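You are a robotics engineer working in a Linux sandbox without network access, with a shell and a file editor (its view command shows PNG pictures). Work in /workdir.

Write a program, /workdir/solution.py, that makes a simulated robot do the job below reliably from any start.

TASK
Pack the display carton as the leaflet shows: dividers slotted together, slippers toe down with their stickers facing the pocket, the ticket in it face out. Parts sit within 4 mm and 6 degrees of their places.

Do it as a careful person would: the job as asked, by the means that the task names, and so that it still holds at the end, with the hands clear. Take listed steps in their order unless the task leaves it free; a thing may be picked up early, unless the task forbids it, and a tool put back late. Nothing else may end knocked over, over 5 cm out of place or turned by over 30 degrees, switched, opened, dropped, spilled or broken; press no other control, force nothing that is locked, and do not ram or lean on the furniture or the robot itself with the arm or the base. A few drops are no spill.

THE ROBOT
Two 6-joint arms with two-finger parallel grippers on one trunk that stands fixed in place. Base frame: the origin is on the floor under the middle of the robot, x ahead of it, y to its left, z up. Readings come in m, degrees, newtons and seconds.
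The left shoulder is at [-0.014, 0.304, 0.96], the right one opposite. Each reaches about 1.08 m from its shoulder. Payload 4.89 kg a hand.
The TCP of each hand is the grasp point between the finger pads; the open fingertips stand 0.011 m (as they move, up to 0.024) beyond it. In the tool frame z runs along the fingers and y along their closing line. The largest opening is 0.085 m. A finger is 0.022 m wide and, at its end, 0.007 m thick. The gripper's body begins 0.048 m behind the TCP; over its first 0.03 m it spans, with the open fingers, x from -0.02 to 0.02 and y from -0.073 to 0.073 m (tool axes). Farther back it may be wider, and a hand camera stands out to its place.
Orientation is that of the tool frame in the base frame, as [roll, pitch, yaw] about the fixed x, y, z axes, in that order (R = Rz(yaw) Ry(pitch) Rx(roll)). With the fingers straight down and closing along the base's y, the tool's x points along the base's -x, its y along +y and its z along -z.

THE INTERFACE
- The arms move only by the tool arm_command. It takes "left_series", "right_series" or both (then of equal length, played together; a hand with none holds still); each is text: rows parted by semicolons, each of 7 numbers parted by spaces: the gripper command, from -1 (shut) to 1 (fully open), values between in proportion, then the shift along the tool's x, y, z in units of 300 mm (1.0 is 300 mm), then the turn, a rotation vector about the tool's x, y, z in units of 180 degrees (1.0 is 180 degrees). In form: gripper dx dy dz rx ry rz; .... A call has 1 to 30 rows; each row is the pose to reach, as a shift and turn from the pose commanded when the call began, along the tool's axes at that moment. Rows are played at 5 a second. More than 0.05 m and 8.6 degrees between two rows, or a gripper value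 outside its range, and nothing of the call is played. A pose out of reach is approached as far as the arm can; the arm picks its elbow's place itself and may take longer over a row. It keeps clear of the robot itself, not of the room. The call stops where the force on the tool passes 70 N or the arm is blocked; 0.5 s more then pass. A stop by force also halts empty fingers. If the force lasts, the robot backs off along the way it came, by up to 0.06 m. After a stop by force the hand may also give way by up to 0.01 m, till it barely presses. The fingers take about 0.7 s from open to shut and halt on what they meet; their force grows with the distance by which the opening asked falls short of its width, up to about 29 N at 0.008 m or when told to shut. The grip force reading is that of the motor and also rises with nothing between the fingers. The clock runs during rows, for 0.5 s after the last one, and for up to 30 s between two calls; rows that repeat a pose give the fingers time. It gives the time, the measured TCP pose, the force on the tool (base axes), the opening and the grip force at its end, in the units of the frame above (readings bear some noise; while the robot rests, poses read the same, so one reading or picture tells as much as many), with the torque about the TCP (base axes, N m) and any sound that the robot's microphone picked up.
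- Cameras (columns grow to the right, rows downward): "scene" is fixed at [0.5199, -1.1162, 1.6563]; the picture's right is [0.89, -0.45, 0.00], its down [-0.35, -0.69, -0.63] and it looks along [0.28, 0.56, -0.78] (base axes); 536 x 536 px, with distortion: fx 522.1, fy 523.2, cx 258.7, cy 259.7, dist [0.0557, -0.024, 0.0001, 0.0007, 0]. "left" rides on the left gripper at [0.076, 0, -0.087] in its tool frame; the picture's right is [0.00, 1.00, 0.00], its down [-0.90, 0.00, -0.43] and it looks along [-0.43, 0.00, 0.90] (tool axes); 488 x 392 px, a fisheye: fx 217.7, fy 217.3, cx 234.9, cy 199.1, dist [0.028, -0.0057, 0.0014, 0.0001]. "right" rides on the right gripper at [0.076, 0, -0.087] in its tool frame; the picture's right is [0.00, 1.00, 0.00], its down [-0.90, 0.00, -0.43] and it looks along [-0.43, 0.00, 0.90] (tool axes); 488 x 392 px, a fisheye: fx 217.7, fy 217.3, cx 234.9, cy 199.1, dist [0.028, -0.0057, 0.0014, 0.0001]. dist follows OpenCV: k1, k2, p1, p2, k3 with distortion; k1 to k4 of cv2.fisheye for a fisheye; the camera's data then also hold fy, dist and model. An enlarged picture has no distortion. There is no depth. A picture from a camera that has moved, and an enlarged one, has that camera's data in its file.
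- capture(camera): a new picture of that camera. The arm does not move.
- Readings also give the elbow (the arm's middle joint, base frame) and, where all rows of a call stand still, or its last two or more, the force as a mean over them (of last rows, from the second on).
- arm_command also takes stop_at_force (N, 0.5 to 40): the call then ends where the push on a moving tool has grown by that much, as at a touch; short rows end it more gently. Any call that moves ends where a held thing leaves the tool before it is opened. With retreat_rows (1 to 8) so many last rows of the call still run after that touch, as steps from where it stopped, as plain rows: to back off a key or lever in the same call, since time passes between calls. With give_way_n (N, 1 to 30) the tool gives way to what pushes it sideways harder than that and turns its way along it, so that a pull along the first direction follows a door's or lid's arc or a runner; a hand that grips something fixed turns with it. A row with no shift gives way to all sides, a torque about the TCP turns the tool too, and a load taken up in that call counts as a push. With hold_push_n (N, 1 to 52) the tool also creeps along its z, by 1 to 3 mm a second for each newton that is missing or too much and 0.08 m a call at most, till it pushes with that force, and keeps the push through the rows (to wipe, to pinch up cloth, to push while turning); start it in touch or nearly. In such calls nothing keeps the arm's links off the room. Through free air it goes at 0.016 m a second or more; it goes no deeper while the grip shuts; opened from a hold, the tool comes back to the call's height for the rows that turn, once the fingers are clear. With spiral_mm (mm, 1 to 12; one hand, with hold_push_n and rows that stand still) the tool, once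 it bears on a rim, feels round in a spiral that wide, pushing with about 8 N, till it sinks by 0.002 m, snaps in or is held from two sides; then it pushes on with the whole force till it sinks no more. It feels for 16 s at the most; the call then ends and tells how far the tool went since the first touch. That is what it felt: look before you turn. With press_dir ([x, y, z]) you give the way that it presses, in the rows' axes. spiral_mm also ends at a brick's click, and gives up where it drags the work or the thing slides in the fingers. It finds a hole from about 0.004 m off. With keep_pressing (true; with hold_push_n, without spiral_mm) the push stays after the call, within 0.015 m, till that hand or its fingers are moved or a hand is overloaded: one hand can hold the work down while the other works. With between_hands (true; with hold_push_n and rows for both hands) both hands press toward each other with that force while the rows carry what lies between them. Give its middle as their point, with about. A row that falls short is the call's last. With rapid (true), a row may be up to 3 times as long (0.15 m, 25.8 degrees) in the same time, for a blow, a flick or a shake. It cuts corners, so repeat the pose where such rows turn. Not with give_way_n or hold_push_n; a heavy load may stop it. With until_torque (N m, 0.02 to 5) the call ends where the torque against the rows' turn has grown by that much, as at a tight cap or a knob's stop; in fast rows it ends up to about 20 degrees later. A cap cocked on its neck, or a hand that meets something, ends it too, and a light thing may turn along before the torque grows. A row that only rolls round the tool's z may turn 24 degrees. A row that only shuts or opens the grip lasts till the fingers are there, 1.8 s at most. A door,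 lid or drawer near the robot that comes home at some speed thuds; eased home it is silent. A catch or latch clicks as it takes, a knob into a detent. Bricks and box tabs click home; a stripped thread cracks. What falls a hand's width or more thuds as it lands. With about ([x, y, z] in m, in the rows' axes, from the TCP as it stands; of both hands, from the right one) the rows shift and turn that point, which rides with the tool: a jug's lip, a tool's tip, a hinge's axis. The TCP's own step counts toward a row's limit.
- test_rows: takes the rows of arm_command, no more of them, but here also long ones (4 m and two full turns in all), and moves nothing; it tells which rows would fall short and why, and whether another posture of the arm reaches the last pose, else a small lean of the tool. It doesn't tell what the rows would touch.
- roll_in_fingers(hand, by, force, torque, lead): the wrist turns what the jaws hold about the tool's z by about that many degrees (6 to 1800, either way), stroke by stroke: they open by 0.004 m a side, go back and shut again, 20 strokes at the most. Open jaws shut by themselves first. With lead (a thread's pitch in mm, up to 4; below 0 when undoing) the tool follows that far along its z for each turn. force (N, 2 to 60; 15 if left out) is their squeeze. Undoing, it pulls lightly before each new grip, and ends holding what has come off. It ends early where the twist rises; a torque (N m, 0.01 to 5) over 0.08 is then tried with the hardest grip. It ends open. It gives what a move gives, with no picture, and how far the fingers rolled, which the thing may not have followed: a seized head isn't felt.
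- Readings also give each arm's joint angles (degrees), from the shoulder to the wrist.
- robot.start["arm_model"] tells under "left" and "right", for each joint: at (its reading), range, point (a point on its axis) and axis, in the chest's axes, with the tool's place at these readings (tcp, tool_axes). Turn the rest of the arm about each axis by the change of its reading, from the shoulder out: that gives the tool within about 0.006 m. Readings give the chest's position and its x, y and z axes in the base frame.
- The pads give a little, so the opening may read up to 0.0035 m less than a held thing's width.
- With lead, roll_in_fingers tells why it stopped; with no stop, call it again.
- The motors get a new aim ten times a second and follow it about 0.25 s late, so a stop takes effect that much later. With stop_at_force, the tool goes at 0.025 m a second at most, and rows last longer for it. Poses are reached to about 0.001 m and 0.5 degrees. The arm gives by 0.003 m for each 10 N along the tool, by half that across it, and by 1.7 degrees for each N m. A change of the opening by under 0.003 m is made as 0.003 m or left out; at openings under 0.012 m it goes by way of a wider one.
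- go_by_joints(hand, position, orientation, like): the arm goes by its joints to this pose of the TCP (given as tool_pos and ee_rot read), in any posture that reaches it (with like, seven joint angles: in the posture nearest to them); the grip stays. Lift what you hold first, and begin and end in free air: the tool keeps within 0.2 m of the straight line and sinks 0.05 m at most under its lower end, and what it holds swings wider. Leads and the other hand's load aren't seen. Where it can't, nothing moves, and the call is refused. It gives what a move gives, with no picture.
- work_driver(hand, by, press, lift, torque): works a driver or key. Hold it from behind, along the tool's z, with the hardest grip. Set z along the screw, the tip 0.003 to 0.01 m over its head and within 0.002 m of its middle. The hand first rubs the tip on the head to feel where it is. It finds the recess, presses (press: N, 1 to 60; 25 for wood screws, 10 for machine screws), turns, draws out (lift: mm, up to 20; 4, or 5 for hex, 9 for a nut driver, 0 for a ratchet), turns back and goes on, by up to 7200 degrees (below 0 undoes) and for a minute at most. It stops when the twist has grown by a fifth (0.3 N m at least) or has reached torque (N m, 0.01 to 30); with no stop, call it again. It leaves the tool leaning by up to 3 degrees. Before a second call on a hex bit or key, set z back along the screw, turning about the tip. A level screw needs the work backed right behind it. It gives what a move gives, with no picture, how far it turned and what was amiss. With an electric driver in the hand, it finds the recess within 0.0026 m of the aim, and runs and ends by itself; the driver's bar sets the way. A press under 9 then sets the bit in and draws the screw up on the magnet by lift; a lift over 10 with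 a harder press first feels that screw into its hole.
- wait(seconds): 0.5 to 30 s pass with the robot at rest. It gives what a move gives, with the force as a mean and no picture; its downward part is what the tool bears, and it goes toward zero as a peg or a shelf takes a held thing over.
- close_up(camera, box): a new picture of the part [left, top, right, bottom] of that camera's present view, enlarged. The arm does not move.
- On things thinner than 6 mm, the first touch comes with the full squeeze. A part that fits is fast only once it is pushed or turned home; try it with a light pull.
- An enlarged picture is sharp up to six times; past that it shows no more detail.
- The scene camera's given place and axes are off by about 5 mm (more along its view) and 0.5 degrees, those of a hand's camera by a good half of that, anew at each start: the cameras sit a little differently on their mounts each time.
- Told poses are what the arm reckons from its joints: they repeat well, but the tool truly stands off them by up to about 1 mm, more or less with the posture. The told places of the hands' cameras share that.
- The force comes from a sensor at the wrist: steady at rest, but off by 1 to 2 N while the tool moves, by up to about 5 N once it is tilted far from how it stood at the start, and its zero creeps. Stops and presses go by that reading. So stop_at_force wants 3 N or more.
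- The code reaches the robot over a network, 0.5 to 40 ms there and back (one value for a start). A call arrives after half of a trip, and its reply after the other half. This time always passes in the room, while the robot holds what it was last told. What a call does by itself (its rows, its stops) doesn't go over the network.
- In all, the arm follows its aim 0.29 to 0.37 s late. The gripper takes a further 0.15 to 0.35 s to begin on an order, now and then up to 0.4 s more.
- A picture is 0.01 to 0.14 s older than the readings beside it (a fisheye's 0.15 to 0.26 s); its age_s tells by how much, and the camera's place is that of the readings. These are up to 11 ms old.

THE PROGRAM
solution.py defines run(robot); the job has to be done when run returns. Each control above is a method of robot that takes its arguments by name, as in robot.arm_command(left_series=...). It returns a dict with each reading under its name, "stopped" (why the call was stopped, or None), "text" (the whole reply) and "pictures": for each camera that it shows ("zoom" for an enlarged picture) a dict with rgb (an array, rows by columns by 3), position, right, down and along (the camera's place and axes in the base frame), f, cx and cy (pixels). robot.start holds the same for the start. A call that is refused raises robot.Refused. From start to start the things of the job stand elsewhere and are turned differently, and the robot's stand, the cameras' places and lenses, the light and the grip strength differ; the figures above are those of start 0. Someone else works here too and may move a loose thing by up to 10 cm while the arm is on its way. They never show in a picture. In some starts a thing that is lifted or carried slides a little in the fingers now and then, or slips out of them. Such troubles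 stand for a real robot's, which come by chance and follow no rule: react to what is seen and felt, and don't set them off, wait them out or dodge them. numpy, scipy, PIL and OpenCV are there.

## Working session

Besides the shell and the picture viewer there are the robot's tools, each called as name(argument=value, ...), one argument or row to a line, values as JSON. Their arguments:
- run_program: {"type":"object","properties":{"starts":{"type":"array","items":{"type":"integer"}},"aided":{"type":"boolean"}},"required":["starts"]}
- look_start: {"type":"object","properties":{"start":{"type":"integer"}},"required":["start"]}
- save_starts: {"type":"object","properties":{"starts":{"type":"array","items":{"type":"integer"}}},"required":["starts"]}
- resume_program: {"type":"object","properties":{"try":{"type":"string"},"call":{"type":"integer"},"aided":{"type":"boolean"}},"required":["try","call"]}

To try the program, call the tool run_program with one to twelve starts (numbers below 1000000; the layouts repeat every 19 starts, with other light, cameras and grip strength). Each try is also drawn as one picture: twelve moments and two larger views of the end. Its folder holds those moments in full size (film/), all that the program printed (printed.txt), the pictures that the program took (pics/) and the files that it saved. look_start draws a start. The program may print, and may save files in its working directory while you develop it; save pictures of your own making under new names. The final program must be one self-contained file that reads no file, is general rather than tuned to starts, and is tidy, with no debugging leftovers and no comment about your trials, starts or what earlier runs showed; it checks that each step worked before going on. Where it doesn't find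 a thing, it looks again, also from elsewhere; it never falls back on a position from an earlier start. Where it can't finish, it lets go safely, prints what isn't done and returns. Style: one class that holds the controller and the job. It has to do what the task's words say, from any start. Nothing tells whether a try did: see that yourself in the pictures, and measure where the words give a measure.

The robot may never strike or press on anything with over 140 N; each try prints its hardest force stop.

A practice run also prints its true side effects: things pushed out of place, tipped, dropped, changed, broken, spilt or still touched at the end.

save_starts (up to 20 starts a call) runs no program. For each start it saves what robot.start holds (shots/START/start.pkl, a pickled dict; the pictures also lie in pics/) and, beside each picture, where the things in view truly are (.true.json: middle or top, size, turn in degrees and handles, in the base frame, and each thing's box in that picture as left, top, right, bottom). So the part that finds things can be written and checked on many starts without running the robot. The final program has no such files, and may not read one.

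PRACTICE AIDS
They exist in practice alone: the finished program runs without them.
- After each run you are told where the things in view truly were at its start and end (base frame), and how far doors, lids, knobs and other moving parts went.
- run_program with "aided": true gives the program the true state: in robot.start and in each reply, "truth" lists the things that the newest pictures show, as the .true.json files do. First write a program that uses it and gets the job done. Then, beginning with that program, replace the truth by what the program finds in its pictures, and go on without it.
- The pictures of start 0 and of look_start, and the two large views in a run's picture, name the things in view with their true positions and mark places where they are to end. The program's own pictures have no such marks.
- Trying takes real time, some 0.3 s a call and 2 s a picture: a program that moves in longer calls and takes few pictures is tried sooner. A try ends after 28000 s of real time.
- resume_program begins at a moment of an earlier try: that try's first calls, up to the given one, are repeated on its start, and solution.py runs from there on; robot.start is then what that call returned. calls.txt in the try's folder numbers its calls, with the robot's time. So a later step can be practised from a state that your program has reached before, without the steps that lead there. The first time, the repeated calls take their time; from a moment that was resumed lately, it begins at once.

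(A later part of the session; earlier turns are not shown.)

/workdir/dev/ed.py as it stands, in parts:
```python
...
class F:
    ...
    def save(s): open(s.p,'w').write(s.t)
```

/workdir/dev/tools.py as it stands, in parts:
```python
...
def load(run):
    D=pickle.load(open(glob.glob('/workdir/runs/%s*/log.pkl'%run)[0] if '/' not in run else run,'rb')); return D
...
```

run_program(
  starts=[3803,3804,3805,3806,3807,3808,3810,3811,3813,3814,3817,3818],
)

```text
start 3803: the program ran to its end; ended at 695 s after 366 calls; force stops 0; side effects: none; picture: runs/062_start3803/film.png
truly, at the start (base frame, m): display carton middle [0.868, -0.401, 0.782], turned -92.0 degrees; long divider middle [0.738, -0.42, 0.786], turned -90.0 degrees; size ticket middle [0.648, -0.497, 0.789], turned -90.0 degrees; short divider middle [0.693, -0.343, 0.786], turned -90.0 degrees; short divider middle [0.693, -0.497, 0.786], turned -90.0 degrees; short divider middle [0.648, -0.343, 0.786], turned -90.0 degrees; left yellow toddler slipper middle [0.936, -0.069, 0.766], turned -96.0 degrees; right yellow toddler slipper middle [0.691, -0.652, 0.766], turned -88.0 degrees; left pink toddler slipper middle [0.753, -0.781, 0.766], turned 5.0 degrees; right pink toddler slipper middle [0.94, -0.172, 0.766], turned 96.0 degrees; left blue toddler slipper middle [0.893, -0.635, 0.766], turned -106.0 degrees; right blue toddler slipper middle [0.764, -0.192, 0.766], turned -99.0 degrees; left green toddler slipper middle [0.716, -0.052, 0.766], turned -58.0 degrees; right green toddler slipper middle [1.041, -0.762, 0.766], turned 83.0 degrees; hinge pin middle [0.679, 0.16, 0.757], turned -90.0 degrees; cartridge fuse middle [0.675, 0.234, 0.759], turned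 -90.0 degrees
truly, at the end (base frame, m): display carton middle [0.87, -0.399, 0.782], turned -93.0 degrees; long divider middle [0.874, -0.399, 0.782], turned -93.0 degrees; size ticket middle [0.808, -0.395, 0.801], turned -94.0 degrees; short divider middle [0.875, -0.398, 0.782], turned -3.0 degrees; short divider middle [0.877, -0.33, 0.782], turned -4.0 degrees; short divider middle [0.87, -0.467, 0.782], turned -3.0 degrees; left yellow toddler slipper middle [0.908, -0.298, 0.82], turned 87.0 degrees; right yellow toddler slipper middle [0.849, -0.292, 0.82], turned 86.0 degrees; left pink toddler slipper middle [0.905, -0.365, 0.82], turned 87.0 degrees; right pink toddler slipper middle [0.848, -0.361, 0.82], turned 86.0 degrees; left blue toddler slipper middle [0.9, -0.436, 0.82], turned 87.0 degrees; right blue toddler slipper middle [0.843, -0.429, 0.82], turned 86.0 degrees; left green toddler slipper middle [0.897, -0.505, 0.82], turned 87.0 degrees; right green toddler slipper middle [0.839, -0.499, 0.82], turned 86.0 degrees; insulating bar middle [0.74, 0.49, 0.765], turned -90.0 degrees
right pink: it is not where it was
right blue: the arm did not arrive (stopped in row 4 (right hand): the held thing left the tool; the commanded pose is now the measured one)
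The carton is packed.

start 3804: the program ran to its end; ended at 617 s after 307 calls; force stops 0; side effects: none; picture: runs/062_start3804/film.png
truly, at the start (base frame, m): display carton middle [0.885, -0.406, 0.782], turned -70.0 degrees; long divider middle [0.738, -0.42, 0.786], turned -90.0 degrees; size ticket middle [0.648, -0.497, 0.789], turned -90.0 degrees; short divider middle [0.693, -0.343, 0.786], turned -90.0 degrees; short divider middle [0.693, -0.497, 0.786], turned -90.0 degrees; short divider middle [0.648, -0.343, 0.786], turned -90.0 degrees; left yellow toddler slipper middle [0.898, -0.059, 0.766], turned -104.0 degrees; right yellow toddler slipper middle [0.715, -0.665, 0.766], turned -97.0 degrees; left pink toddler slipper middle [0.712, -0.781, 0.766], turned -98.0 degrees; right pink toddler slipper middle [0.903, -0.181, 0.766], turned -102.0 degrees; left blue toddler slipper middle [0.908, -0.623, 0.766], turned -94.0 degrees; right blue toddler slipper middle [0.707, -0.196, 0.766], turned -87.0 degrees; left green toddler slipper middle [0.725, -0.064, 0.766], turned 88.0 degrees; right green toddler slipper middle [0.928, -0.758, 0.766], turned 86.0 degrees; hinge pin middle [0.679, 0.16, 0.757], turned -90.0 degrees; cartridge fuse middle [0.675, 0.234, 0.759], turned -90.0 degrees
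truly, at the end (base frame, m): display carton middle [0.888, -0.403, 0.782], turned -70.0 degrees; long divider middle [0.892, -0.402, 0.782], turned -70.0 degrees; size ticket middle [0.83, -0.425, 0.801], turned -69.0 degrees; short divider middle [0.891, -0.401, 0.782], turned 20.0 degrees; short divider middle [0.868, -0.336, 0.782], turned 20.0 degrees; short divider middle [0.916, -0.467, 0.782], turned 20.0 degrees; left yellow toddler slipper middle [0.882, -0.294, 0.82], turned 110.0 degrees; right yellow toddler slipper middle [0.827, -0.314, 0.82], turned 110.0 degrees; left pink toddler slipper middle [0.906, -0.359, 0.82], turned 111.0 degrees; right pink toddler slipper middle [0.85, -0.378, 0.82], turned 110.0 degrees; left blue toddler slipper middle [0.932, -0.425, 0.82], turned 111.0 degrees; right blue toddler slipper middle [0.875, -0.443, 0.82], turned 110.0 degrees; left green toddler slipper middle [0.955, -0.491, 0.82], turned 110.0 degrees; right green toddler slipper middle [0.9, -0.509, 0.82], turned 110.0 degrees; insulating bar middle [0.74, 0.49, 0.765], turned -90.0 degrees
The carton is packed.

start 3805: the program ran to its end; ended at 641 s after 314 calls; force stops 0; side effects: none; picture: runs/062_start3805/film.png
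truly, at the start (base frame, m): display carton middle [0.897, -0.443, 0.782], turned 88.0 degrees; long divider middle [0.738, -0.47, 0.786], turned -90.0 degrees; size ticket middle [0.648, -0.547, 0.789], turned -90.0 degrees; short divider middle [0.693, -0.393, 0.786], turned -90.0 degrees; short divider middle [0.693, -0.547, 0.786], turned -90.0 degrees; short divider middle [0.648, -0.393, 0.786], turned -90.0 degrees; left yellow toddler slipper middle [0.987, -0.103, 0.766], turned 94.0 degrees; right yellow toddler slipper middle [0.711, -0.703, 0.766], turned -80.0 degrees; left pink toddler slipper middle [0.679, -0.852, 0.766], turned -70.0 degrees; right pink toddler slipper middle [0.889, -0.224, 0.766], turned -88.0 degrees; left blue toddler slipper middle [0.894, -0.677, 0.766], turned -94.0 degrees; right blue toddler slipper middle [0.692, -0.254, 0.766], turned -99.0 degrees; left green toddler slipper middle [0.676, -0.11, 0.766], turned 28.0 degrees; right green toddler slipper middle [0.99, -0.807, 0.766], turned 82.0 degrees; hinge pin middle [0.679, 0.11, 0.757], turned -90.0 degrees; cartridge fuse middle [0.675, 0.184, 0.759], turned -90.0 degrees
truly, at the end (base frame, m): display carton middle [0.892, -0.443, 0.782], turned -91.0 degrees; long divider middle [0.897, -0.443, 0.782], turned -91.0 degrees; size ticket middle [0.83, -0.44, 0.801], turned -92.0 degrees; short divider middle [0.896, -0.443, 0.782], turned -2.0 degrees; short divider middle [0.898, -0.374, 0.782], turned -2.0 degrees; short divider middle [0.894, -0.511, 0.782], turned -2.0 degrees; left yellow toddler slipper middle [0.927, -0.342, 0.82], turned 89.0 degrees; right yellow toddler slipper middle [0.87, -0.337, 0.82], turned 88.0 degrees; left pink toddler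 slipper middle [0.926, -0.411, 0.82], turned 88.0 degrees; right pink toddler slipper middle [0.868, -0.406, 0.82], turned 88.0 degrees; left blue toddler slipper middle [0.924, -0.478, 0.82], turned 88.0 degrees; right blue toddler slipper middle [0.866, -0.475, 0.82], turned 88.0 degrees; left green toddler slipper middle [0.922, -0.549, 0.82], turned 89.0 degrees; right green toddler slipper middle [0.864, -0.544, 0.82], turned 88.0 degrees; insulating bar middle [0.74, 0.44, 0.765], turned -90.0 degrees
The carton is packed.

start 3806: the program ran to its end; ended at 570 s after 284 calls; force stops 0; side effects: none; picture: runs/062_start3806/film.png
truly, at the start (base frame, m): display carton middle [0.908, -0.442, 0.782], turned -85.0 degrees; long divider middle [0.738, -0.42, 0.786], turned -90.0 degrees; size ticket middle [0.648, -0.497, 0.789], turned -90.0 degrees; short divider middle [0.693, -0.343, 0.786], turned -90.0 degrees; short divider middle [0.693, -0.497, 0.786], turned -90.0 degrees; short divider middle [0.648, -0.343, 0.786], turned -90.0 degrees; left yellow toddler slipper middle [0.977, -0.03, 0.766], turned -166.0 degrees; right yellow toddler slipper middle [0.672, -0.635, 0.766], turned -90.0 degrees; left pink toddler slipper middle [0.652, -0.774, 0.766], turned 179.0 degrees; right pink toddler slipper middle [0.906, -0.188, 0.766], turned -89.0 degrees; left blue toddler slipper middle [0.782, -0.787, 0.766], turned -67.0 degrees; right blue toddler slipper middle [0.722, -0.197, 0.766], turned -90.0 degrees; left green toddler slipper middle [0.697, -0.055, 0.766], turned -141.0 degrees; right green toddler slipper middle [0.991, -0.718, 0.766], turned -106.0 degrees; hinge pin middle [0.679, 0.16, 0.757], turned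 -90.0 degrees; cartridge fuse middle [0.675, 0.234, 0.759], turned -90.0 degrees
truly, at the end (base frame, m): display carton middle [0.91, -0.441, 0.782], turned -84.0 degrees; long divider middle [0.914, -0.44, 0.782], turned -84.0 degrees; size ticket middle [0.848, -0.446, 0.801], turned -84.0 degrees; short divider middle [0.914, -0.439, 0.782], turned 6.0 degrees; short divider middle [0.907, -0.371, 0.782], turned 6.0 degrees; short divider middle [0.921, -0.508, 0.782], turned 6.0 degrees; left yellow toddler slipper middle [0.932, -0.333, 0.82], turned 96.0 degrees; right yellow toddler slipper middle [0.873, -0.339, 0.82], turned 95.0 degrees; left pink toddler slipper middle [0.939, -0.402, 0.82], turned 96.0 degrees; right pink toddler slipper middle [0.882, -0.406, 0.82], turned 96.0 degrees; left blue toddler slipper middle [0.946, -0.471, 0.82], turned 96.0 degrees; right blue toddler slipper middle [0.887, -0.475, 0.82], turned 96.0 degrees; left green toddler slipper middle [0.953, -0.542, 0.82], turned 96.0 degrees; right green toddler slipper middle [0.894, -0.544, 0.82], turned 95.0 degrees; insulating bar middle [0.74, 0.49, 0.765], turned -90.0 degrees
The carton is packed.

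start 3807: the program ran to its end; ended at 622 s after 316 calls; force stops 0; side effects: none; picture: runs/062_start3807/film.png
truly, at the start (base frame, m): display carton middle [0.906, -0.43, 0.782], turned -95.0 degrees; long divider middle [0.738, -0.42, 0.786], turned -90.0 degrees; size ticket middle [0.648, -0.497, 0.789], turned -90.0 degrees; short divider middle [0.693, -0.343, 0.786], turned -90.0 degrees; short divider middle [0.693, -0.497, 0.786], turned -90.0 degrees; short divider middle [0.648, -0.343, 0.786], turned -90.0 degrees; left yellow toddler slipper middle [0.966, -0.099, 0.766], turned 94.0 degrees; right yellow toddler slipper middle [0.71, -0.635, 0.766], turned -90.0 degrees; left pink toddler slipper middle [0.741, -0.778, 0.766], turned 56.0 degrees; right pink toddler slipper middle [0.91, -0.223, 0.766], turned -99.0 degrees; left blue toddler slipper middle [0.884, -0.642, 0.766], turned -85.0 degrees; right blue toddler slipper middle [0.716, -0.154, 0.766], turned -116.0 degrees; left green toddler slipper middle [0.728, 0.01, 0.766], turned 163.0 degrees; right green toddler slipper middle [1.063, -0.788, 0.766], turned -159.0 degrees; hinge pin middle [0.679, 0.16, 0.757], turned -90.0 degrees; cartridge fuse middle [0.675, 0.234, 0.759], turned -90.0 degrees
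truly, at the end (base frame, m): display carton middle [0.91, -0.431, 0.782], turned -96.0 degrees; long divider middle [0.914, -0.431, 0.782], turned -96.0 degrees; size ticket middle [0.848, -0.424, 0.801], turned -96.0 degrees; short divider middle [0.914, -0.43, 0.782], turned -6.0 degrees; short divider middle [0.921, -0.362, 0.782], turned -6.0 degrees; short divider middle [0.908, -0.5, 0.782], turned -6.0 degrees; left yellow toddler slipper middle [0.953, -0.333, 0.82], turned 84.0 degrees; right yellow toddler slipper middle [0.895, -0.323, 0.82], turned 84.0 degrees; left pink toddler slipper middle [0.947, -0.4, 0.82], turned 84.0 degrees; right pink toddler slipper middle [0.889, -0.392, 0.82], turned 84.0 degrees; left blue toddler slipper middle [0.94, -0.47, 0.82], turned 84.0 degrees; right blue toddler slipper middle [0.882, -0.46, 0.82], turned 84.0 degrees; left green toddler slipper middle [0.932, -0.539, 0.819], turned 84.0 degrees; right green toddler slipper middle [0.874, -0.53, 0.82], turned 84.0 degrees; insulating bar middle [0.74, 0.49, 0.765], turned -90.0 degrees
The carton is packed.

start 3808: the program ran to its end; ended at 616 s after 310 calls; force stops 0; side effects: none; picture: runs/062_start3808/film.png
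truly, at the start (base frame, m): display carton middle [0.935, -0.472, 0.782], turned -93.0 degrees; long divider middle [0.788, -0.47, 0.786], turned -90.0 degrees; size ticket middle [0.698, -0.547, 0.789], turned -90.0 degrees; short divider middle [0.743, -0.393, 0.786], turned -90.0 degrees; short divider middle [0.743, -0.547, 0.786], turned -90.0 degrees; short divider middle [0.698, -0.393, 0.786], turned -90.0 degrees; left yellow toddler slipper middle [0.988, -0.096, 0.766], turned 179.0 degrees; right yellow toddler slipper middle [0.709, -0.728, 0.766], turned 7.0 degrees; left pink toddler slipper middle [0.772, -0.872, 0.766], turned -79.0 degrees; right pink toddler slipper middle [0.941, -0.238, 0.766], turned -101.0 degrees; left blue toddler slipper middle [0.945, -0.73, 0.766], turned -109.0 degrees; right blue toddler slipper middle [0.745, -0.244, 0.766], turned -102.0 degrees; left green toddler slipper middle [0.751, -0.084, 0.766], turned -6.0 degrees; right green toddler slipper middle [0.807, -0.713, 0.766], turned -3.0 degrees; hinge pin middle [0.729, 0.11, 0.757], turned -90.0 degrees; cartridge fuse middle [0.725, 0.184, 0.759], turned -90.0 degrees
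truly, at the end (base frame, m): display carton middle [0.939, -0.472, 0.782], turned -92.0 degrees; long divider middle [0.943, -0.472, 0.782], turned -92.0 degrees; size ticket middle [0.876, -0.469, 0.801], turned -93.0 degrees; short divider middle [0.943, -0.471, 0.782], turned -2.0 degrees; short divider middle [0.946, -0.402, 0.782], turned -2.0 degrees; short divider middle [0.94, -0.54, 0.782], turned -2.0 degrees; left yellow toddler slipper middle [0.976, -0.369, 0.82], turned 88.0 degrees; right yellow toddler slipper middle [0.918, -0.365, 0.82], turned 87.0 degrees; left pink toddler slipper middle [0.973, -0.438, 0.82], turned 88.0 degrees; right pink toddler slipper middle [0.914, -0.434, 0.82], turned 88.0 degrees; left blue toddler slipper middle [0.971, -0.507, 0.82], turned 88.0 degrees; right blue toddler slipper middle [0.914, -0.503, 0.82], turned 87.0 degrees; left green toddler slipper middle [0.966, -0.579, 0.819], turned 88.0 degrees; right green toddler slipper middle [0.91, -0.572, 0.82], turned 87.0 degrees
right yellow: it is not where it was
The carton is packed.

start 3810: the program ran to its end; ended at 631 s after 319 calls; force stops 0; side effects: none; picture: runs/062_start3810/film.png
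truly, at the start (base frame, m): display carton middle [0.876, -0.428, 0.782], turned -82.0 degrees; long divider middle [0.738, -0.42, 0.786], turned -90.0 degrees; size ticket middle [0.648, -0.497, 0.789], turned -90.0 degrees; short divider middle [0.693, -0.343, 0.786], turned -90.0 degrees; short divider middle [0.693, -0.497, 0.786], turned -90.0 degrees; short divider middle [0.648, -0.343, 0.786], turned -90.0 degrees; left yellow toddler slipper middle [0.985, -0.04, 0.766], turned -142.0 degrees; right yellow toddler slipper middle [0.684, -0.654, 0.766], turned -84.0 degrees; left pink toddler slipper middle [0.741, -0.789, 0.766], turned -178.0 degrees; right pink toddler slipper middle [0.918, -0.207, 0.766], turned -83.0 degrees; left blue toddler slipper middle [0.896, -0.639, 0.766], turned -88.0 degrees; right blue toddler slipper middle [0.701, -0.209, 0.766], turned -98.0 degrees; left green toddler slipper middle [0.808, -0.069, 0.766], turned 128.0 degrees; right green toddler slipper middle [1.006, -0.782, 0.766], turned -16.0 degrees; hinge pin middle [0.679, 0.16, 0.757], turned -90.0 degrees; cartridge fuse middle [0.675, 0.234, 0.759], turned -90.0 degrees
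truly, at the end (base frame, m): display carton middle [0.881, -0.426, 0.782], turned -82.0 degrees; long divider middle [0.886, -0.425, 0.782], turned -82.0 degrees; size ticket middle [0.819, -0.434, 0.801], turned -82.0 degrees; short divider middle [0.886, -0.424, 0.782], turned 8.0 degrees; short divider middle [0.876, -0.356, 0.782], turned 8.0 degrees; short divider middle [0.895, -0.493, 0.782], turned 8.0 degrees; left yellow toddler slipper middle [0.899, -0.318, 0.82], turned 98.0 degrees; right yellow toddler slipper middle [0.843, -0.325, 0.82], turned 98.0 degrees; left pink toddler slipper middle [0.909, -0.386, 0.82], turned 98.0 degrees; right pink toddler slipper middle [0.852, -0.393, 0.82], turned 98.0 degrees; left blue toddler slipper middle [0.919, -0.456, 0.82], turned 98.0 degrees; right blue toddler slipper middle [0.861, -0.461, 0.82], turned 98.0 degrees; left green toddler slipper middle [0.928, -0.526, 0.82], turned 98.0 degrees; right green toddler slipper middle [0.871, -0.53, 0.82], turned 98.0 degrees; insulating bar middle [0.74, 0.49, 0.765], turned -90.0 degrees
left yellow: it is not where it was
The carton is packed.

start 3811: the program ran to its end; ended at 637 s after 320 calls; force stops 0; side effects: none; picture: runs/062_start3811/film.png
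truly, at the start (base frame, m): display carton middle [0.949, -0.376, 0.782], turned -94.0 degrees; long divider middle [0.788, -0.42, 0.786], turned -90.0 degrees; size ticket middle [0.698, -0.497, 0.789], turned -90.0 degrees; short divider middle [0.743, -0.343, 0.786], turned -90.0 degrees; short divider middle [0.743, -0.497, 0.786], turned -90.0 degrees; short divider middle [0.698, -0.343, 0.786], turned -90.0 degrees; left yellow toddler slipper middle [0.965, -0.006, 0.766], turned 38.0 degrees; right yellow toddler slipper middle [0.77, -0.648, 0.766], turned -98.0 degrees; left pink toddler slipper middle [0.749, -0.79, 0.766], turned -111.0 degrees; right pink toddler slipper middle [0.933, -0.148, 0.766], turned 76.0 degrees; left blue toddler slipper middle [0.949, -0.602, 0.766], turned -111.0 degrees; right blue toddler slipper middle [0.741, -0.147, 0.766], turned -88.0 degrees; left green toddler slipper middle [0.785, 0.002, 0.766], turned 48.0 degrees; right green toddler slipper middle [0.896, -0.79, 0.766], turned -4.0 degrees; hinge pin middle [0.729, 0.16, 0.757], turned -90.0 degrees; cartridge fuse middle [0.725, 0.234, 0.759], turned -90.0 degrees
truly, at the end (base frame, m): display carton middle [0.921, -0.379, 0.782], turned -95.0 degrees; long divider middle [0.925, -0.379, 0.782], turned -95.0 degrees; size ticket middle [0.858, -0.374, 0.801], turned -95.0 degrees; short divider middle [0.924, -0.378, 0.782], turned -5.0 degrees; short divider middle [0.931, -0.31, 0.782], turned -5.0 degrees; short divider middle [0.919, -0.447, 0.782], turned -5.0 degrees; left yellow toddler slipper middle [0.961, -0.278, 0.82], turned 85.0 degrees; right yellow toddler slipper middle [0.904, -0.272, 0.82], turned 85.0 degrees; left pink toddler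 slipper middle [0.956, -0.347, 0.82], turned 85.0 degrees; right pink toddler slipper middle [0.898, -0.34, 0.82], turned 85.0 degrees; left blue toddler slipper middle [0.951, -0.415, 0.82], turned 85.0 degrees; right blue toddler slipper middle [0.893, -0.409, 0.82], turned 84.0 degrees; left green toddler slipper middle [0.945, -0.486, 0.82], turned 85.0 degrees; right green toddler slipper middle [0.887, -0.478, 0.82], turned 85.0 degrees
The carton is packed.

start 3813: the program ran to its end; ended at 611 s after 307 calls; force stops 0; side effects: none; picture: runs/062_start3813/film.png
truly, at the start (base frame, m): display carton middle [0.878, -0.404, 0.782], turned -103.0 degrees; long divider middle [0.738, -0.42, 0.786], turned -90.0 degrees; size ticket middle [0.648, -0.497, 0.789], turned -90.0 degrees; short divider middle [0.693, -0.343, 0.786], turned -90.0 degrees; short divider middle [0.693, -0.497, 0.786], turned -90.0 degrees; short divider middle [0.648, -0.343, 0.786], turned -90.0 degrees; left yellow toddler slipper middle [1.053, -0.093, 0.766], turned 102.0 degrees; right yellow toddler slipper middle [0.697, -0.628, 0.766], turned -87.0 degrees; left pink toddler slipper middle [0.69, -0.738, 0.766], turned -84.0 degrees; right pink toddler slipper middle [0.901, -0.191, 0.766], turned -91.0 degrees; left blue toddler slipper middle [0.886, -0.628, 0.766], turned -99.0 degrees; right blue toddler slipper middle [0.726, -0.187, 0.766], turned -86.0 degrees; left green toddler slipper middle [0.766, -0.101, 0.766], turned 92.0 degrees; right green toddler slipper middle [0.92, -0.762, 0.766], turned -68.0 degrees; hinge pin middle [0.679, 0.16, 0.757], turned -90.0 degrees
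truly, at the end (base frame, m): display carton middle [0.88, -0.404, 0.782], turned -103.0 degrees; long divider middle [0.884, -0.405, 0.782], turned -103.0 degrees; size ticket middle [0.819, -0.39, 0.801], turned -103.0 degrees; short divider middle [0.883, -0.404, 0.782], turned -13.0 degrees; short divider middle [0.9, -0.337, 0.782], turned -14.0 degrees; short divider middle [0.868, -0.472, 0.782], turned -14.0 degrees; left yellow toddler slipper middle [0.935, -0.312, 0.82], turned 78.0 degrees; right yellow toddler slipper middle [0.878, -0.296, 0.82], turned 77.0 degrees; left pink toddler slipper middle [0.919, -0.377, 0.82], turned 78.0 degrees; right pink toddler slipper middle [0.863, -0.363, 0.82], turned 76.0 degrees; left blue toddler slipper middle [0.905, -0.446, 0.82], turned 77.0 degrees; right blue toddler slipper middle [0.847, -0.43, 0.82], turned 77.0 degrees; left green toddler slipper middle [0.888, -0.514, 0.82], turned 77.0 degrees; right green toddler slipper middle [0.832, -0.498, 0.82], turned 76.0 degrees; insulating bar middle [0.74, 0.49, 0.765], turned -90.0 degrees
left blue: it is not where it was
The carton is packed.

start 3814: the program ran to its end; ended at 588 s after 298 calls; force stops 0; side effects: none; picture: runs/062_start3814/film.png
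truly, at the start (base frame, m): display carton middle [0.882, -0.43, 0.782], turned -84.0 degrees; long divider middle [0.738, -0.42, 0.786], turned -90.0 degrees; size ticket middle [0.648, -0.497, 0.789], turned -90.0 degrees; short divider middle [0.693, -0.343, 0.786], turned -90.0 degrees; short divider middle [0.693, -0.497, 0.786], turned -90.0 degrees; short divider middle [0.648, -0.343, 0.786], turned -90.0 degrees; left yellow toddler slipper middle [0.859, -0.022, 0.766], turned 12.0 degrees; right yellow toddler slipper middle [0.645, -0.654, 0.766], turned -115.0 degrees; left pink toddler slipper middle [0.703, -0.789, 0.766], turned 68.0 degrees; right pink toddler slipper middle [0.883, -0.214, 0.766], turned -86.0 degrees; left blue toddler slipper middle [0.854, -0.644, 0.766], turned -93.0 degrees; right blue toddler slipper middle [0.697, -0.201, 0.766], turned -90.0 degrees; left green toddler slipper middle [0.681, -0.051, 0.766], turned -175.0 degrees; right green toddler slipper middle [0.935, -0.769, 0.766], turned -117.0 degrees; hinge pin middle [0.68, 0.16, 0.757], turned -90.0 degrees; cartridge fuse middle [0.675, 0.234, 0.759], turned -90.0 degrees
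truly, at the end (base frame, m): display carton middle [0.886, -0.43, 0.782], turned -85.0 degrees; long divider middle [0.89, -0.43, 0.782], turned -85.0 degrees; size ticket middle [0.824, -0.436, 0.801], turned -85.0 degrees; short divider middle [0.89, -0.43, 0.782], turned 5.0 degrees; short divider middle [0.884, -0.361, 0.782], turned 5.0 degrees; short divider middle [0.896, -0.498, 0.782], turned 5.0 degrees; left yellow toddler slipper middle [0.909, -0.326, 0.82], turned 96.0 degrees; right yellow toddler slipper middle [0.851, -0.328, 0.82], turned 95.0 degrees; left pink toddler slipper middle [0.916, -0.394, 0.82], turned 95.0 degrees; right pink toddler slipper middle [0.858, -0.395, 0.819], turned 95.0 degrees; left blue toddler slipper middle [0.922, -0.463, 0.82], turned 95.0 degrees; right blue toddler slipper middle [0.865, -0.465, 0.82], turned 95.0 degrees; left green toddler slipper middle [0.928, -0.532, 0.82], turned 95.0 degrees; right green toddler slipper middle [0.87, -0.534, 0.82], turned 95.0 degrees; insulating bar middle [0.74, 0.49, 0.765], turned -90.0 degrees
The carton is packed.

start 3817: the program ran to its end; ended at 665 s after 333 calls; force stops 0; side effects: none; picture: runs/062_start3817/film.png
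truly, at the start (base frame, m): display carton middle [0.863, -0.386, 0.782], turned -98.0 degrees; long divider middle [0.738, -0.37, 0.786], turned -90.0 degrees; size ticket middle [0.648, -0.447, 0.789], turned -90.0 degrees; short divider middle [0.693, -0.293, 0.786], turned -90.0 degrees; short divider middle [0.693, -0.447, 0.786], turned -90.0 degrees; short divider middle [0.648, -0.293, 0.786], turned -90.0 degrees; left yellow toddler slipper middle [1.005, -0.02, 0.766], turned 132.0 degrees; right yellow toddler slipper middle [0.712, -0.61, 0.766], turned -100.0 degrees; left pink toddler slipper middle [0.723, -0.747, 0.766], turned -48.0 degrees; right pink toddler slipper middle [0.901, -0.155, 0.766], turned -91.0 degrees; left blue toddler slipper middle [0.904, -0.598, 0.766], turned -91.0 degrees; right blue toddler slipper middle [0.693, -0.166, 0.766], turned -97.0 degrees; left green toddler slipper middle [0.745, 0.035, 0.766], turned 158.0 degrees; right green toddler slipper middle [0.982, -0.72, 0.766], turned -50.0 degrees; hinge pin middle [0.68, 0.21, 0.757], turned -90.0 degrees; cartridge fuse middle [0.675, 0.284, 0.759], turned -90.0 degrees
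truly, at the end (base frame, m): display carton middle [0.867, -0.385, 0.782], turned -98.0 degrees; long divider middle [0.871, -0.386, 0.782], turned -98.0 degrees; size ticket middle [0.806, -0.376, 0.801], turned -98.0 degrees; short divider middle [0.872, -0.385, 0.782], turned -8.0 degrees; short divider middle [0.881, -0.317, 0.782], turned -9.0 degrees; short divider middle [0.862, -0.454, 0.782], turned -9.0 degrees; left yellow toddler slipper middle [0.914, -0.288, 0.82], turned 82.0 degrees; right yellow toddler slipper middle [0.856, -0.277, 0.82], turned 82.0 degrees; left pink toddler slipper middle [0.904, -0.356, 0.82], turned 82.0 degrees; right pink toddler slipper middle [0.846, -0.345, 0.82], turned 81.0 degrees; left blue toddler slipper middle [0.894, -0.426, 0.82], turned 82.0 degrees; right blue toddler slipper middle [0.837, -0.414, 0.82], turned 82.0 degrees; left green toddler slipper middle [0.885, -0.494, 0.82], turned 82.0 degrees; right green toddler slipper middle [0.828, -0.483, 0.82], turned 81.0 degrees; insulating bar middle [0.74, 0.54, 0.765], turned -90.0 degrees
left blue: it is not where it was
The carton is packed.

start 3818: the program ran to its end; ended at 574 s after 298 calls; force stops 0; side effects: none; picture: runs/062_start3818/film.png
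truly, at the start (base frame, m): display carton middle [0.894, -0.44, 0.782], turned -91.0 degrees; long divider middle [0.738, -0.47, 0.786], turned -90.0 degrees; size ticket middle [0.648, -0.547, 0.789], turned -90.0 degrees; short divider middle [0.693, -0.393, 0.786], turned -90.0 degrees; short divider middle [0.693, -0.547, 0.786], turned -90.0 degrees; short divider middle [0.648, -0.393, 0.786], turned -90.0 degrees; left yellow toddler slipper middle [0.962, -0.091, 0.766], turned 74.0 degrees; right yellow toddler slipper middle [0.723, -0.695, 0.766], turned -93.0 degrees; left pink toddler slipper middle [0.634, -0.832, 0.766], turned -130.0 degrees; right pink toddler slipper middle [0.884, -0.216, 0.766], turned -107.0 degrees; left blue toddler slipper middle [0.952, -0.73, 0.766], turned -114.0 degrees; right blue toddler slipper middle [0.707, -0.26, 0.766], turned -81.0 degrees; left green toddler slipper middle [0.704, -0.114, 0.766], turned 15.0 degrees; right green toddler slipper middle [0.8, -0.826, 0.766], turned 178.0 degrees; hinge pin middle [0.68, 0.11, 0.757], turned -90.0 degrees; cartridge fuse middle [0.675, 0.184, 0.759], turned -90.0 degrees
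truly, at the end (base frame, m): display carton middle [0.897, -0.439, 0.782], turned -92.0 degrees; long divider middle [0.901, -0.439, 0.782], turned -92.0 degrees; size ticket middle [0.834, -0.438, 0.801], turned -92.0 degrees; short divider middle [0.901, -0.439, 0.782], turned -2.0 degrees; short divider middle [0.904, -0.37, 0.782], turned -2.0 degrees; short divider middle [0.9, -0.508, 0.782], turned -3.0 degrees; left yellow toddler slipper middle [0.933, -0.337, 0.82], turned 88.0 degrees; right yellow toddler slipper middle [0.875, -0.333, 0.82], turned 88.0 degrees; left pink toddler slipper middle [0.93, -0.405, 0.82], turned 88.0 degrees; right pink toddler slipper middle [0.874, -0.402, 0.82], turned 88.0 degrees; left blue toddler slipper middle [0.928, -0.478, 0.819], turned 88.0 degrees; right blue toddler slipper middle [0.871, -0.471, 0.82], turned 87.0 degrees; left green toddler slipper middle [0.927, -0.546, 0.82], turned 88.0 degrees; right green toddler slipper middle [0.868, -0.54, 0.82], turned 87.0 degrees; insulating bar middle [0.74, 0.44, 0.765], turned -90.0 degrees
The carton is packed.
```

```bash
cd /workdir && cat > dev/e062.txt <<'EOF'
3803 870 399 874 399 808 395 875 398 877 330 870 467 908 298 849 292 905 365 848 361 900 436 843 429 897 505 839 499 -93
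3804 888 403 892 402 830 425 891 401 868 336 916 467 882 294 827 314 906 359 850 378 932 425 875 443 955 491 900 509 -70
3805 892 443 897 443 830 440 896 443 898 374 894 511 927 342 870 337 926 411 868 406 924 478 866 475 922 549 864 544 -91
3806 910 441 914 440 848 446 914 439 907 371 921 508 932 333 873 339 939 402 882 406 946 471 887 475 953 542 894 544 -84
3807 910 431 914 431 848 424 914 430 921 362 908 500 953 333 895 323 947 400 889 392 940 470 882 460 932 539 874 530 -96
3808 939 472 943 472 876 469 943 471 946 402 940 540 976 369 918 365 973 438 914 434 971 507 914 503 966 579 910 572 -92
3810 881 426 886 425 819 434 886 424 876 356 895 493 899 318 843 325 909 386 852 393 919 456 861 461 928 526 871 530 -82
3811 921 379 925 379 858 374 924 378 931 310 919 447 961 278 904 272 956 347 898 340 951 415 893 409 945 486 887 478 -95
3813 880 404 884 405 819 390 883 404 900 337 868 472 935 312 878 296 919 377 863 363 905 446 847 430 888 514 832 498 -103
3814 886 430 890 430 824 436 890 430 884 361 896 498 909 326 851 328 916 394 858 395 922 463 865 465 928 532 870 534 -85
3817 867 385 871 386 806 376 872 385 881 317 862 454 914 288 856 277 904 356 846 345 894 426 837 414 885 494 828 483 -98
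3818 897 439 901 439 834 438 901 439 904 370 900 508 933 337 875 333 930 405 874 402 928 478 871 471 927 546 868 540 -92
EOF
cat dev/ends.py; python3 dev/ends.py dev/e062.txt; ls runs | grep 062; ls runs/062_start3803 | head -20; cmp solution.py runs/062_start3803/solution.py && echo same
```

```text
# ends.py file: each line = start, then x y (mm, y negated) of carton,long,ticket,3 shorts,Ly,Ry,Lp,Rp,Lb,Rb,Lg,Rg, then carton yaw
import sys,numpy as np
np.set_printoptions(precision=1,suppress=True,linewidth=200)
for l in open(sys.argv[1]):
    v=np.array(l.split(),float); P=v[1:-1].reshape(-1,2)*(1,-1); d=P[5]-P[4]; S=P[6:]; s=S[6]+S[7]-S[0]-S[1]
    yaw=np.clip(np.mean([v[-1],np.degrees(np.arctan2(d[1],d[0])),np.degrees(np.arctan2(s[1],s[0]))]),v[-1]-.5,v[-1]+.5); a=np.radians(yaw)
    R=np.array([[np.cos(a),-np.sin(a)],[np.sin(a),np.cos(a)]]); o=P[0]+R@(0,4); o=o+np.clip((P[[1,3,4,5]].mean(0)-o)/2,-.4,.4)
    want=np.array([(0,0),(0,-66.7),(0,0),(-69,0),(69,0)]+[((k-1.5)*69,y) for k in range(4) for y in (29,-29)])
    E=(P[1:]-o)@R-want; n=np.linalg.norm(E,axis=1)
    print(int(v[0]),'cards %.1f'%n[:5].max(),'slippers',n[5:],'worst',E[n.argmax()])
3803 cards 1.3 slippers [1.1 2.4 0.9 2.3 1.7 2.8 1.4 1.9] worst [-2.8 -0.4]
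3804 cards 1.0 slippers [1.3 1.9 1.1 2.9 1.5 1.7 2.3 0.4] worst [-2.  -2.1]
3805 cards 1.4 slippers [1.9 1.8 1.9 1.7 0.3 1.7 2.  1.8] worst [ 1.9 -0.5]
3806 cards 1.2 slippers [1.3 2.  1.  2.9 0.7 3.  1.9 2.7] worst [-2.6 -1.4]
3807 cards 1.1 slippers [2.  2.3 0.7 1.9 1.8 2.5 2.1 1.5] worst [-2.5 -0.1]
3808 cards 0.8 slippers [0.5 2.2 0.6 2.5 0.6 2.5 3.2 2. ] worst [ 2.7 -1.7]
3810 cards 1.2 slippers [1.  1.7 0.9 1.9 0.8 2.2 2.5 1.6] worst [ 2.4 -0.7]
3811 cards 1.3 slippers [1.5 1.5 0.7 2.3 0.8 1.9 1.5 1.6] worst [-2.  -1.1]
3813 cards 1.1 slippers [1.6 1.7 1.1 1.6 1.3 1.9 2.  0.9] worst [ 2.  -0.2]
3814 cards 0.6 slippers [2.1 1.5 1.3 2.9 1.5 1.8 1.8 1.4] worst [-2.9  0.2]
3817 cards 0.9 slippers [1.  2.2 1.  2.7 2.6 1.9 2.1 1.1] worst [-2.2 -1.6]
3818 cards 1.2 slippers [0.7 1.8 1.4 1.8 3.7 1.6 2.6 1.9] worst [ 3.6 -1. ]
062_start3803
062_start3804
062_start3805
062_start3806
062_start3807
062_start3808
062_start3810
062_start3811
062_start3813
062_start3814
062_start3817
062_start3818
calls.txt
film
film.png
pics
printed.txt
solution.py
same
```

```bash
cd /workdir && for d in runs/062_*; do if [ -d $d ]; then echo "== $d"; cat $d/printed.txt | cut -c1-200; fi; done
```

```text
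== runs/062_start3803
right pink: it is not where it was
right blue: the arm did not arrive (stopped in row 4 (right hand): the held thing left the tool; the commanded pose is now the measured one)
The carton is packed.
== runs/062_start3804
The carton is packed.
== runs/062_start3805
The carton is packed.
== runs/062_start3806
The carton is packed.
== runs/062_start3807
The carton is packed.
== runs/062_start3808
right yellow: it is not where it was
The carton is packed.
== runs/062_start3810
left yellow: it is not where it was
The carton is packed.
== runs/062_start3811
The carton is packed.
== runs/062_start3813
left blue: it is not where it was
The carton is packed.
== runs/062_start3814
The carton is packed.
== runs/062_start3817
left blue: it is not where it was
The carton is packed.
== runs/062_start3818
The carton is packed.
```

```bash
cd /workdir && cat > dev/sheet062.py <<'EOF'
import glob,json,os,numpy as np
from PIL import Image,ImageDraw
ims=[]
for d in sorted(glob.glob('runs/062_*')):
    if not os.path.isdir(d): continue
    s=json.load(open(d+'/pics/000_scene.json'))
    last=None
    for p in sorted(glob.glob(d+'/pics/*_zoom.png')):
        j=json.load(open(p[:-4]+'.json'))
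        if np.allclose(j['position'],s['position'],atol=1e-3): last=p
    print(d,last,sorted(glob.glob(d+'/pics/*.png'))[-1])
    im=Image.open(last).convert('RGB'); im.thumbnail((480,480))
    ImageDraw.Draw(im).text((5,5),d[-4:],fill=(255,0,0))
    ims.append(im)
S=Image.new('RGB',(4*480,3*480))
for i,im in enumerate(ims): S.paste(im,((i%4)*480,(i//4)*480))
S.save('dev/sheet062.png')
EOF
python3 dev/sheet062.py
```

```text
runs/062_start3803 runs/062_start3803/pics/409_zoom.png runs/062_start3803/pics/411_zoom.png
runs/062_start3804 runs/062_start3804/pics/346_zoom.png runs/062_start3804/pics/348_zoom.png
runs/062_start3805 runs/062_start3805/pics/354_zoom.png runs/062_start3805/pics/356_zoom.png
runs/062_start3806 runs/062_start3806/pics/321_zoom.png runs/062_start3806/pics/323_zoom.png
runs/062_start3807 runs/062_start3807/pics/355_zoom.png runs/062_start3807/pics/357_zoom.png
runs/062_start3808 runs/062_start3808/pics/349_zoom.png runs/062_start3808/pics/351_zoom.png
runs/062_start3810 runs/062_start3810/pics/359_zoom.png runs/062_start3810/pics/361_zoom.png
runs/062_start3811 runs/062_start3811/pics/361_zoom.png runs/062_start3811/pics/363_zoom.png
runs/062_start3813 runs/062_start3813/pics/346_zoom.png runs/062_start3813/pics/348_zoom.png
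runs/062_start3814 runs/062_start3814/pics/337_zoom.png runs/062_start3814/pics/339_zoom.png
runs/062_start3817 runs/062_start3817/pics/375_zoom.png runs/062_start3817/pics/377_zoom.png
runs/062_start3818 runs/062_start3818/pics/336_zoom.png runs/062_start3818/pics/338_zoom.png
```

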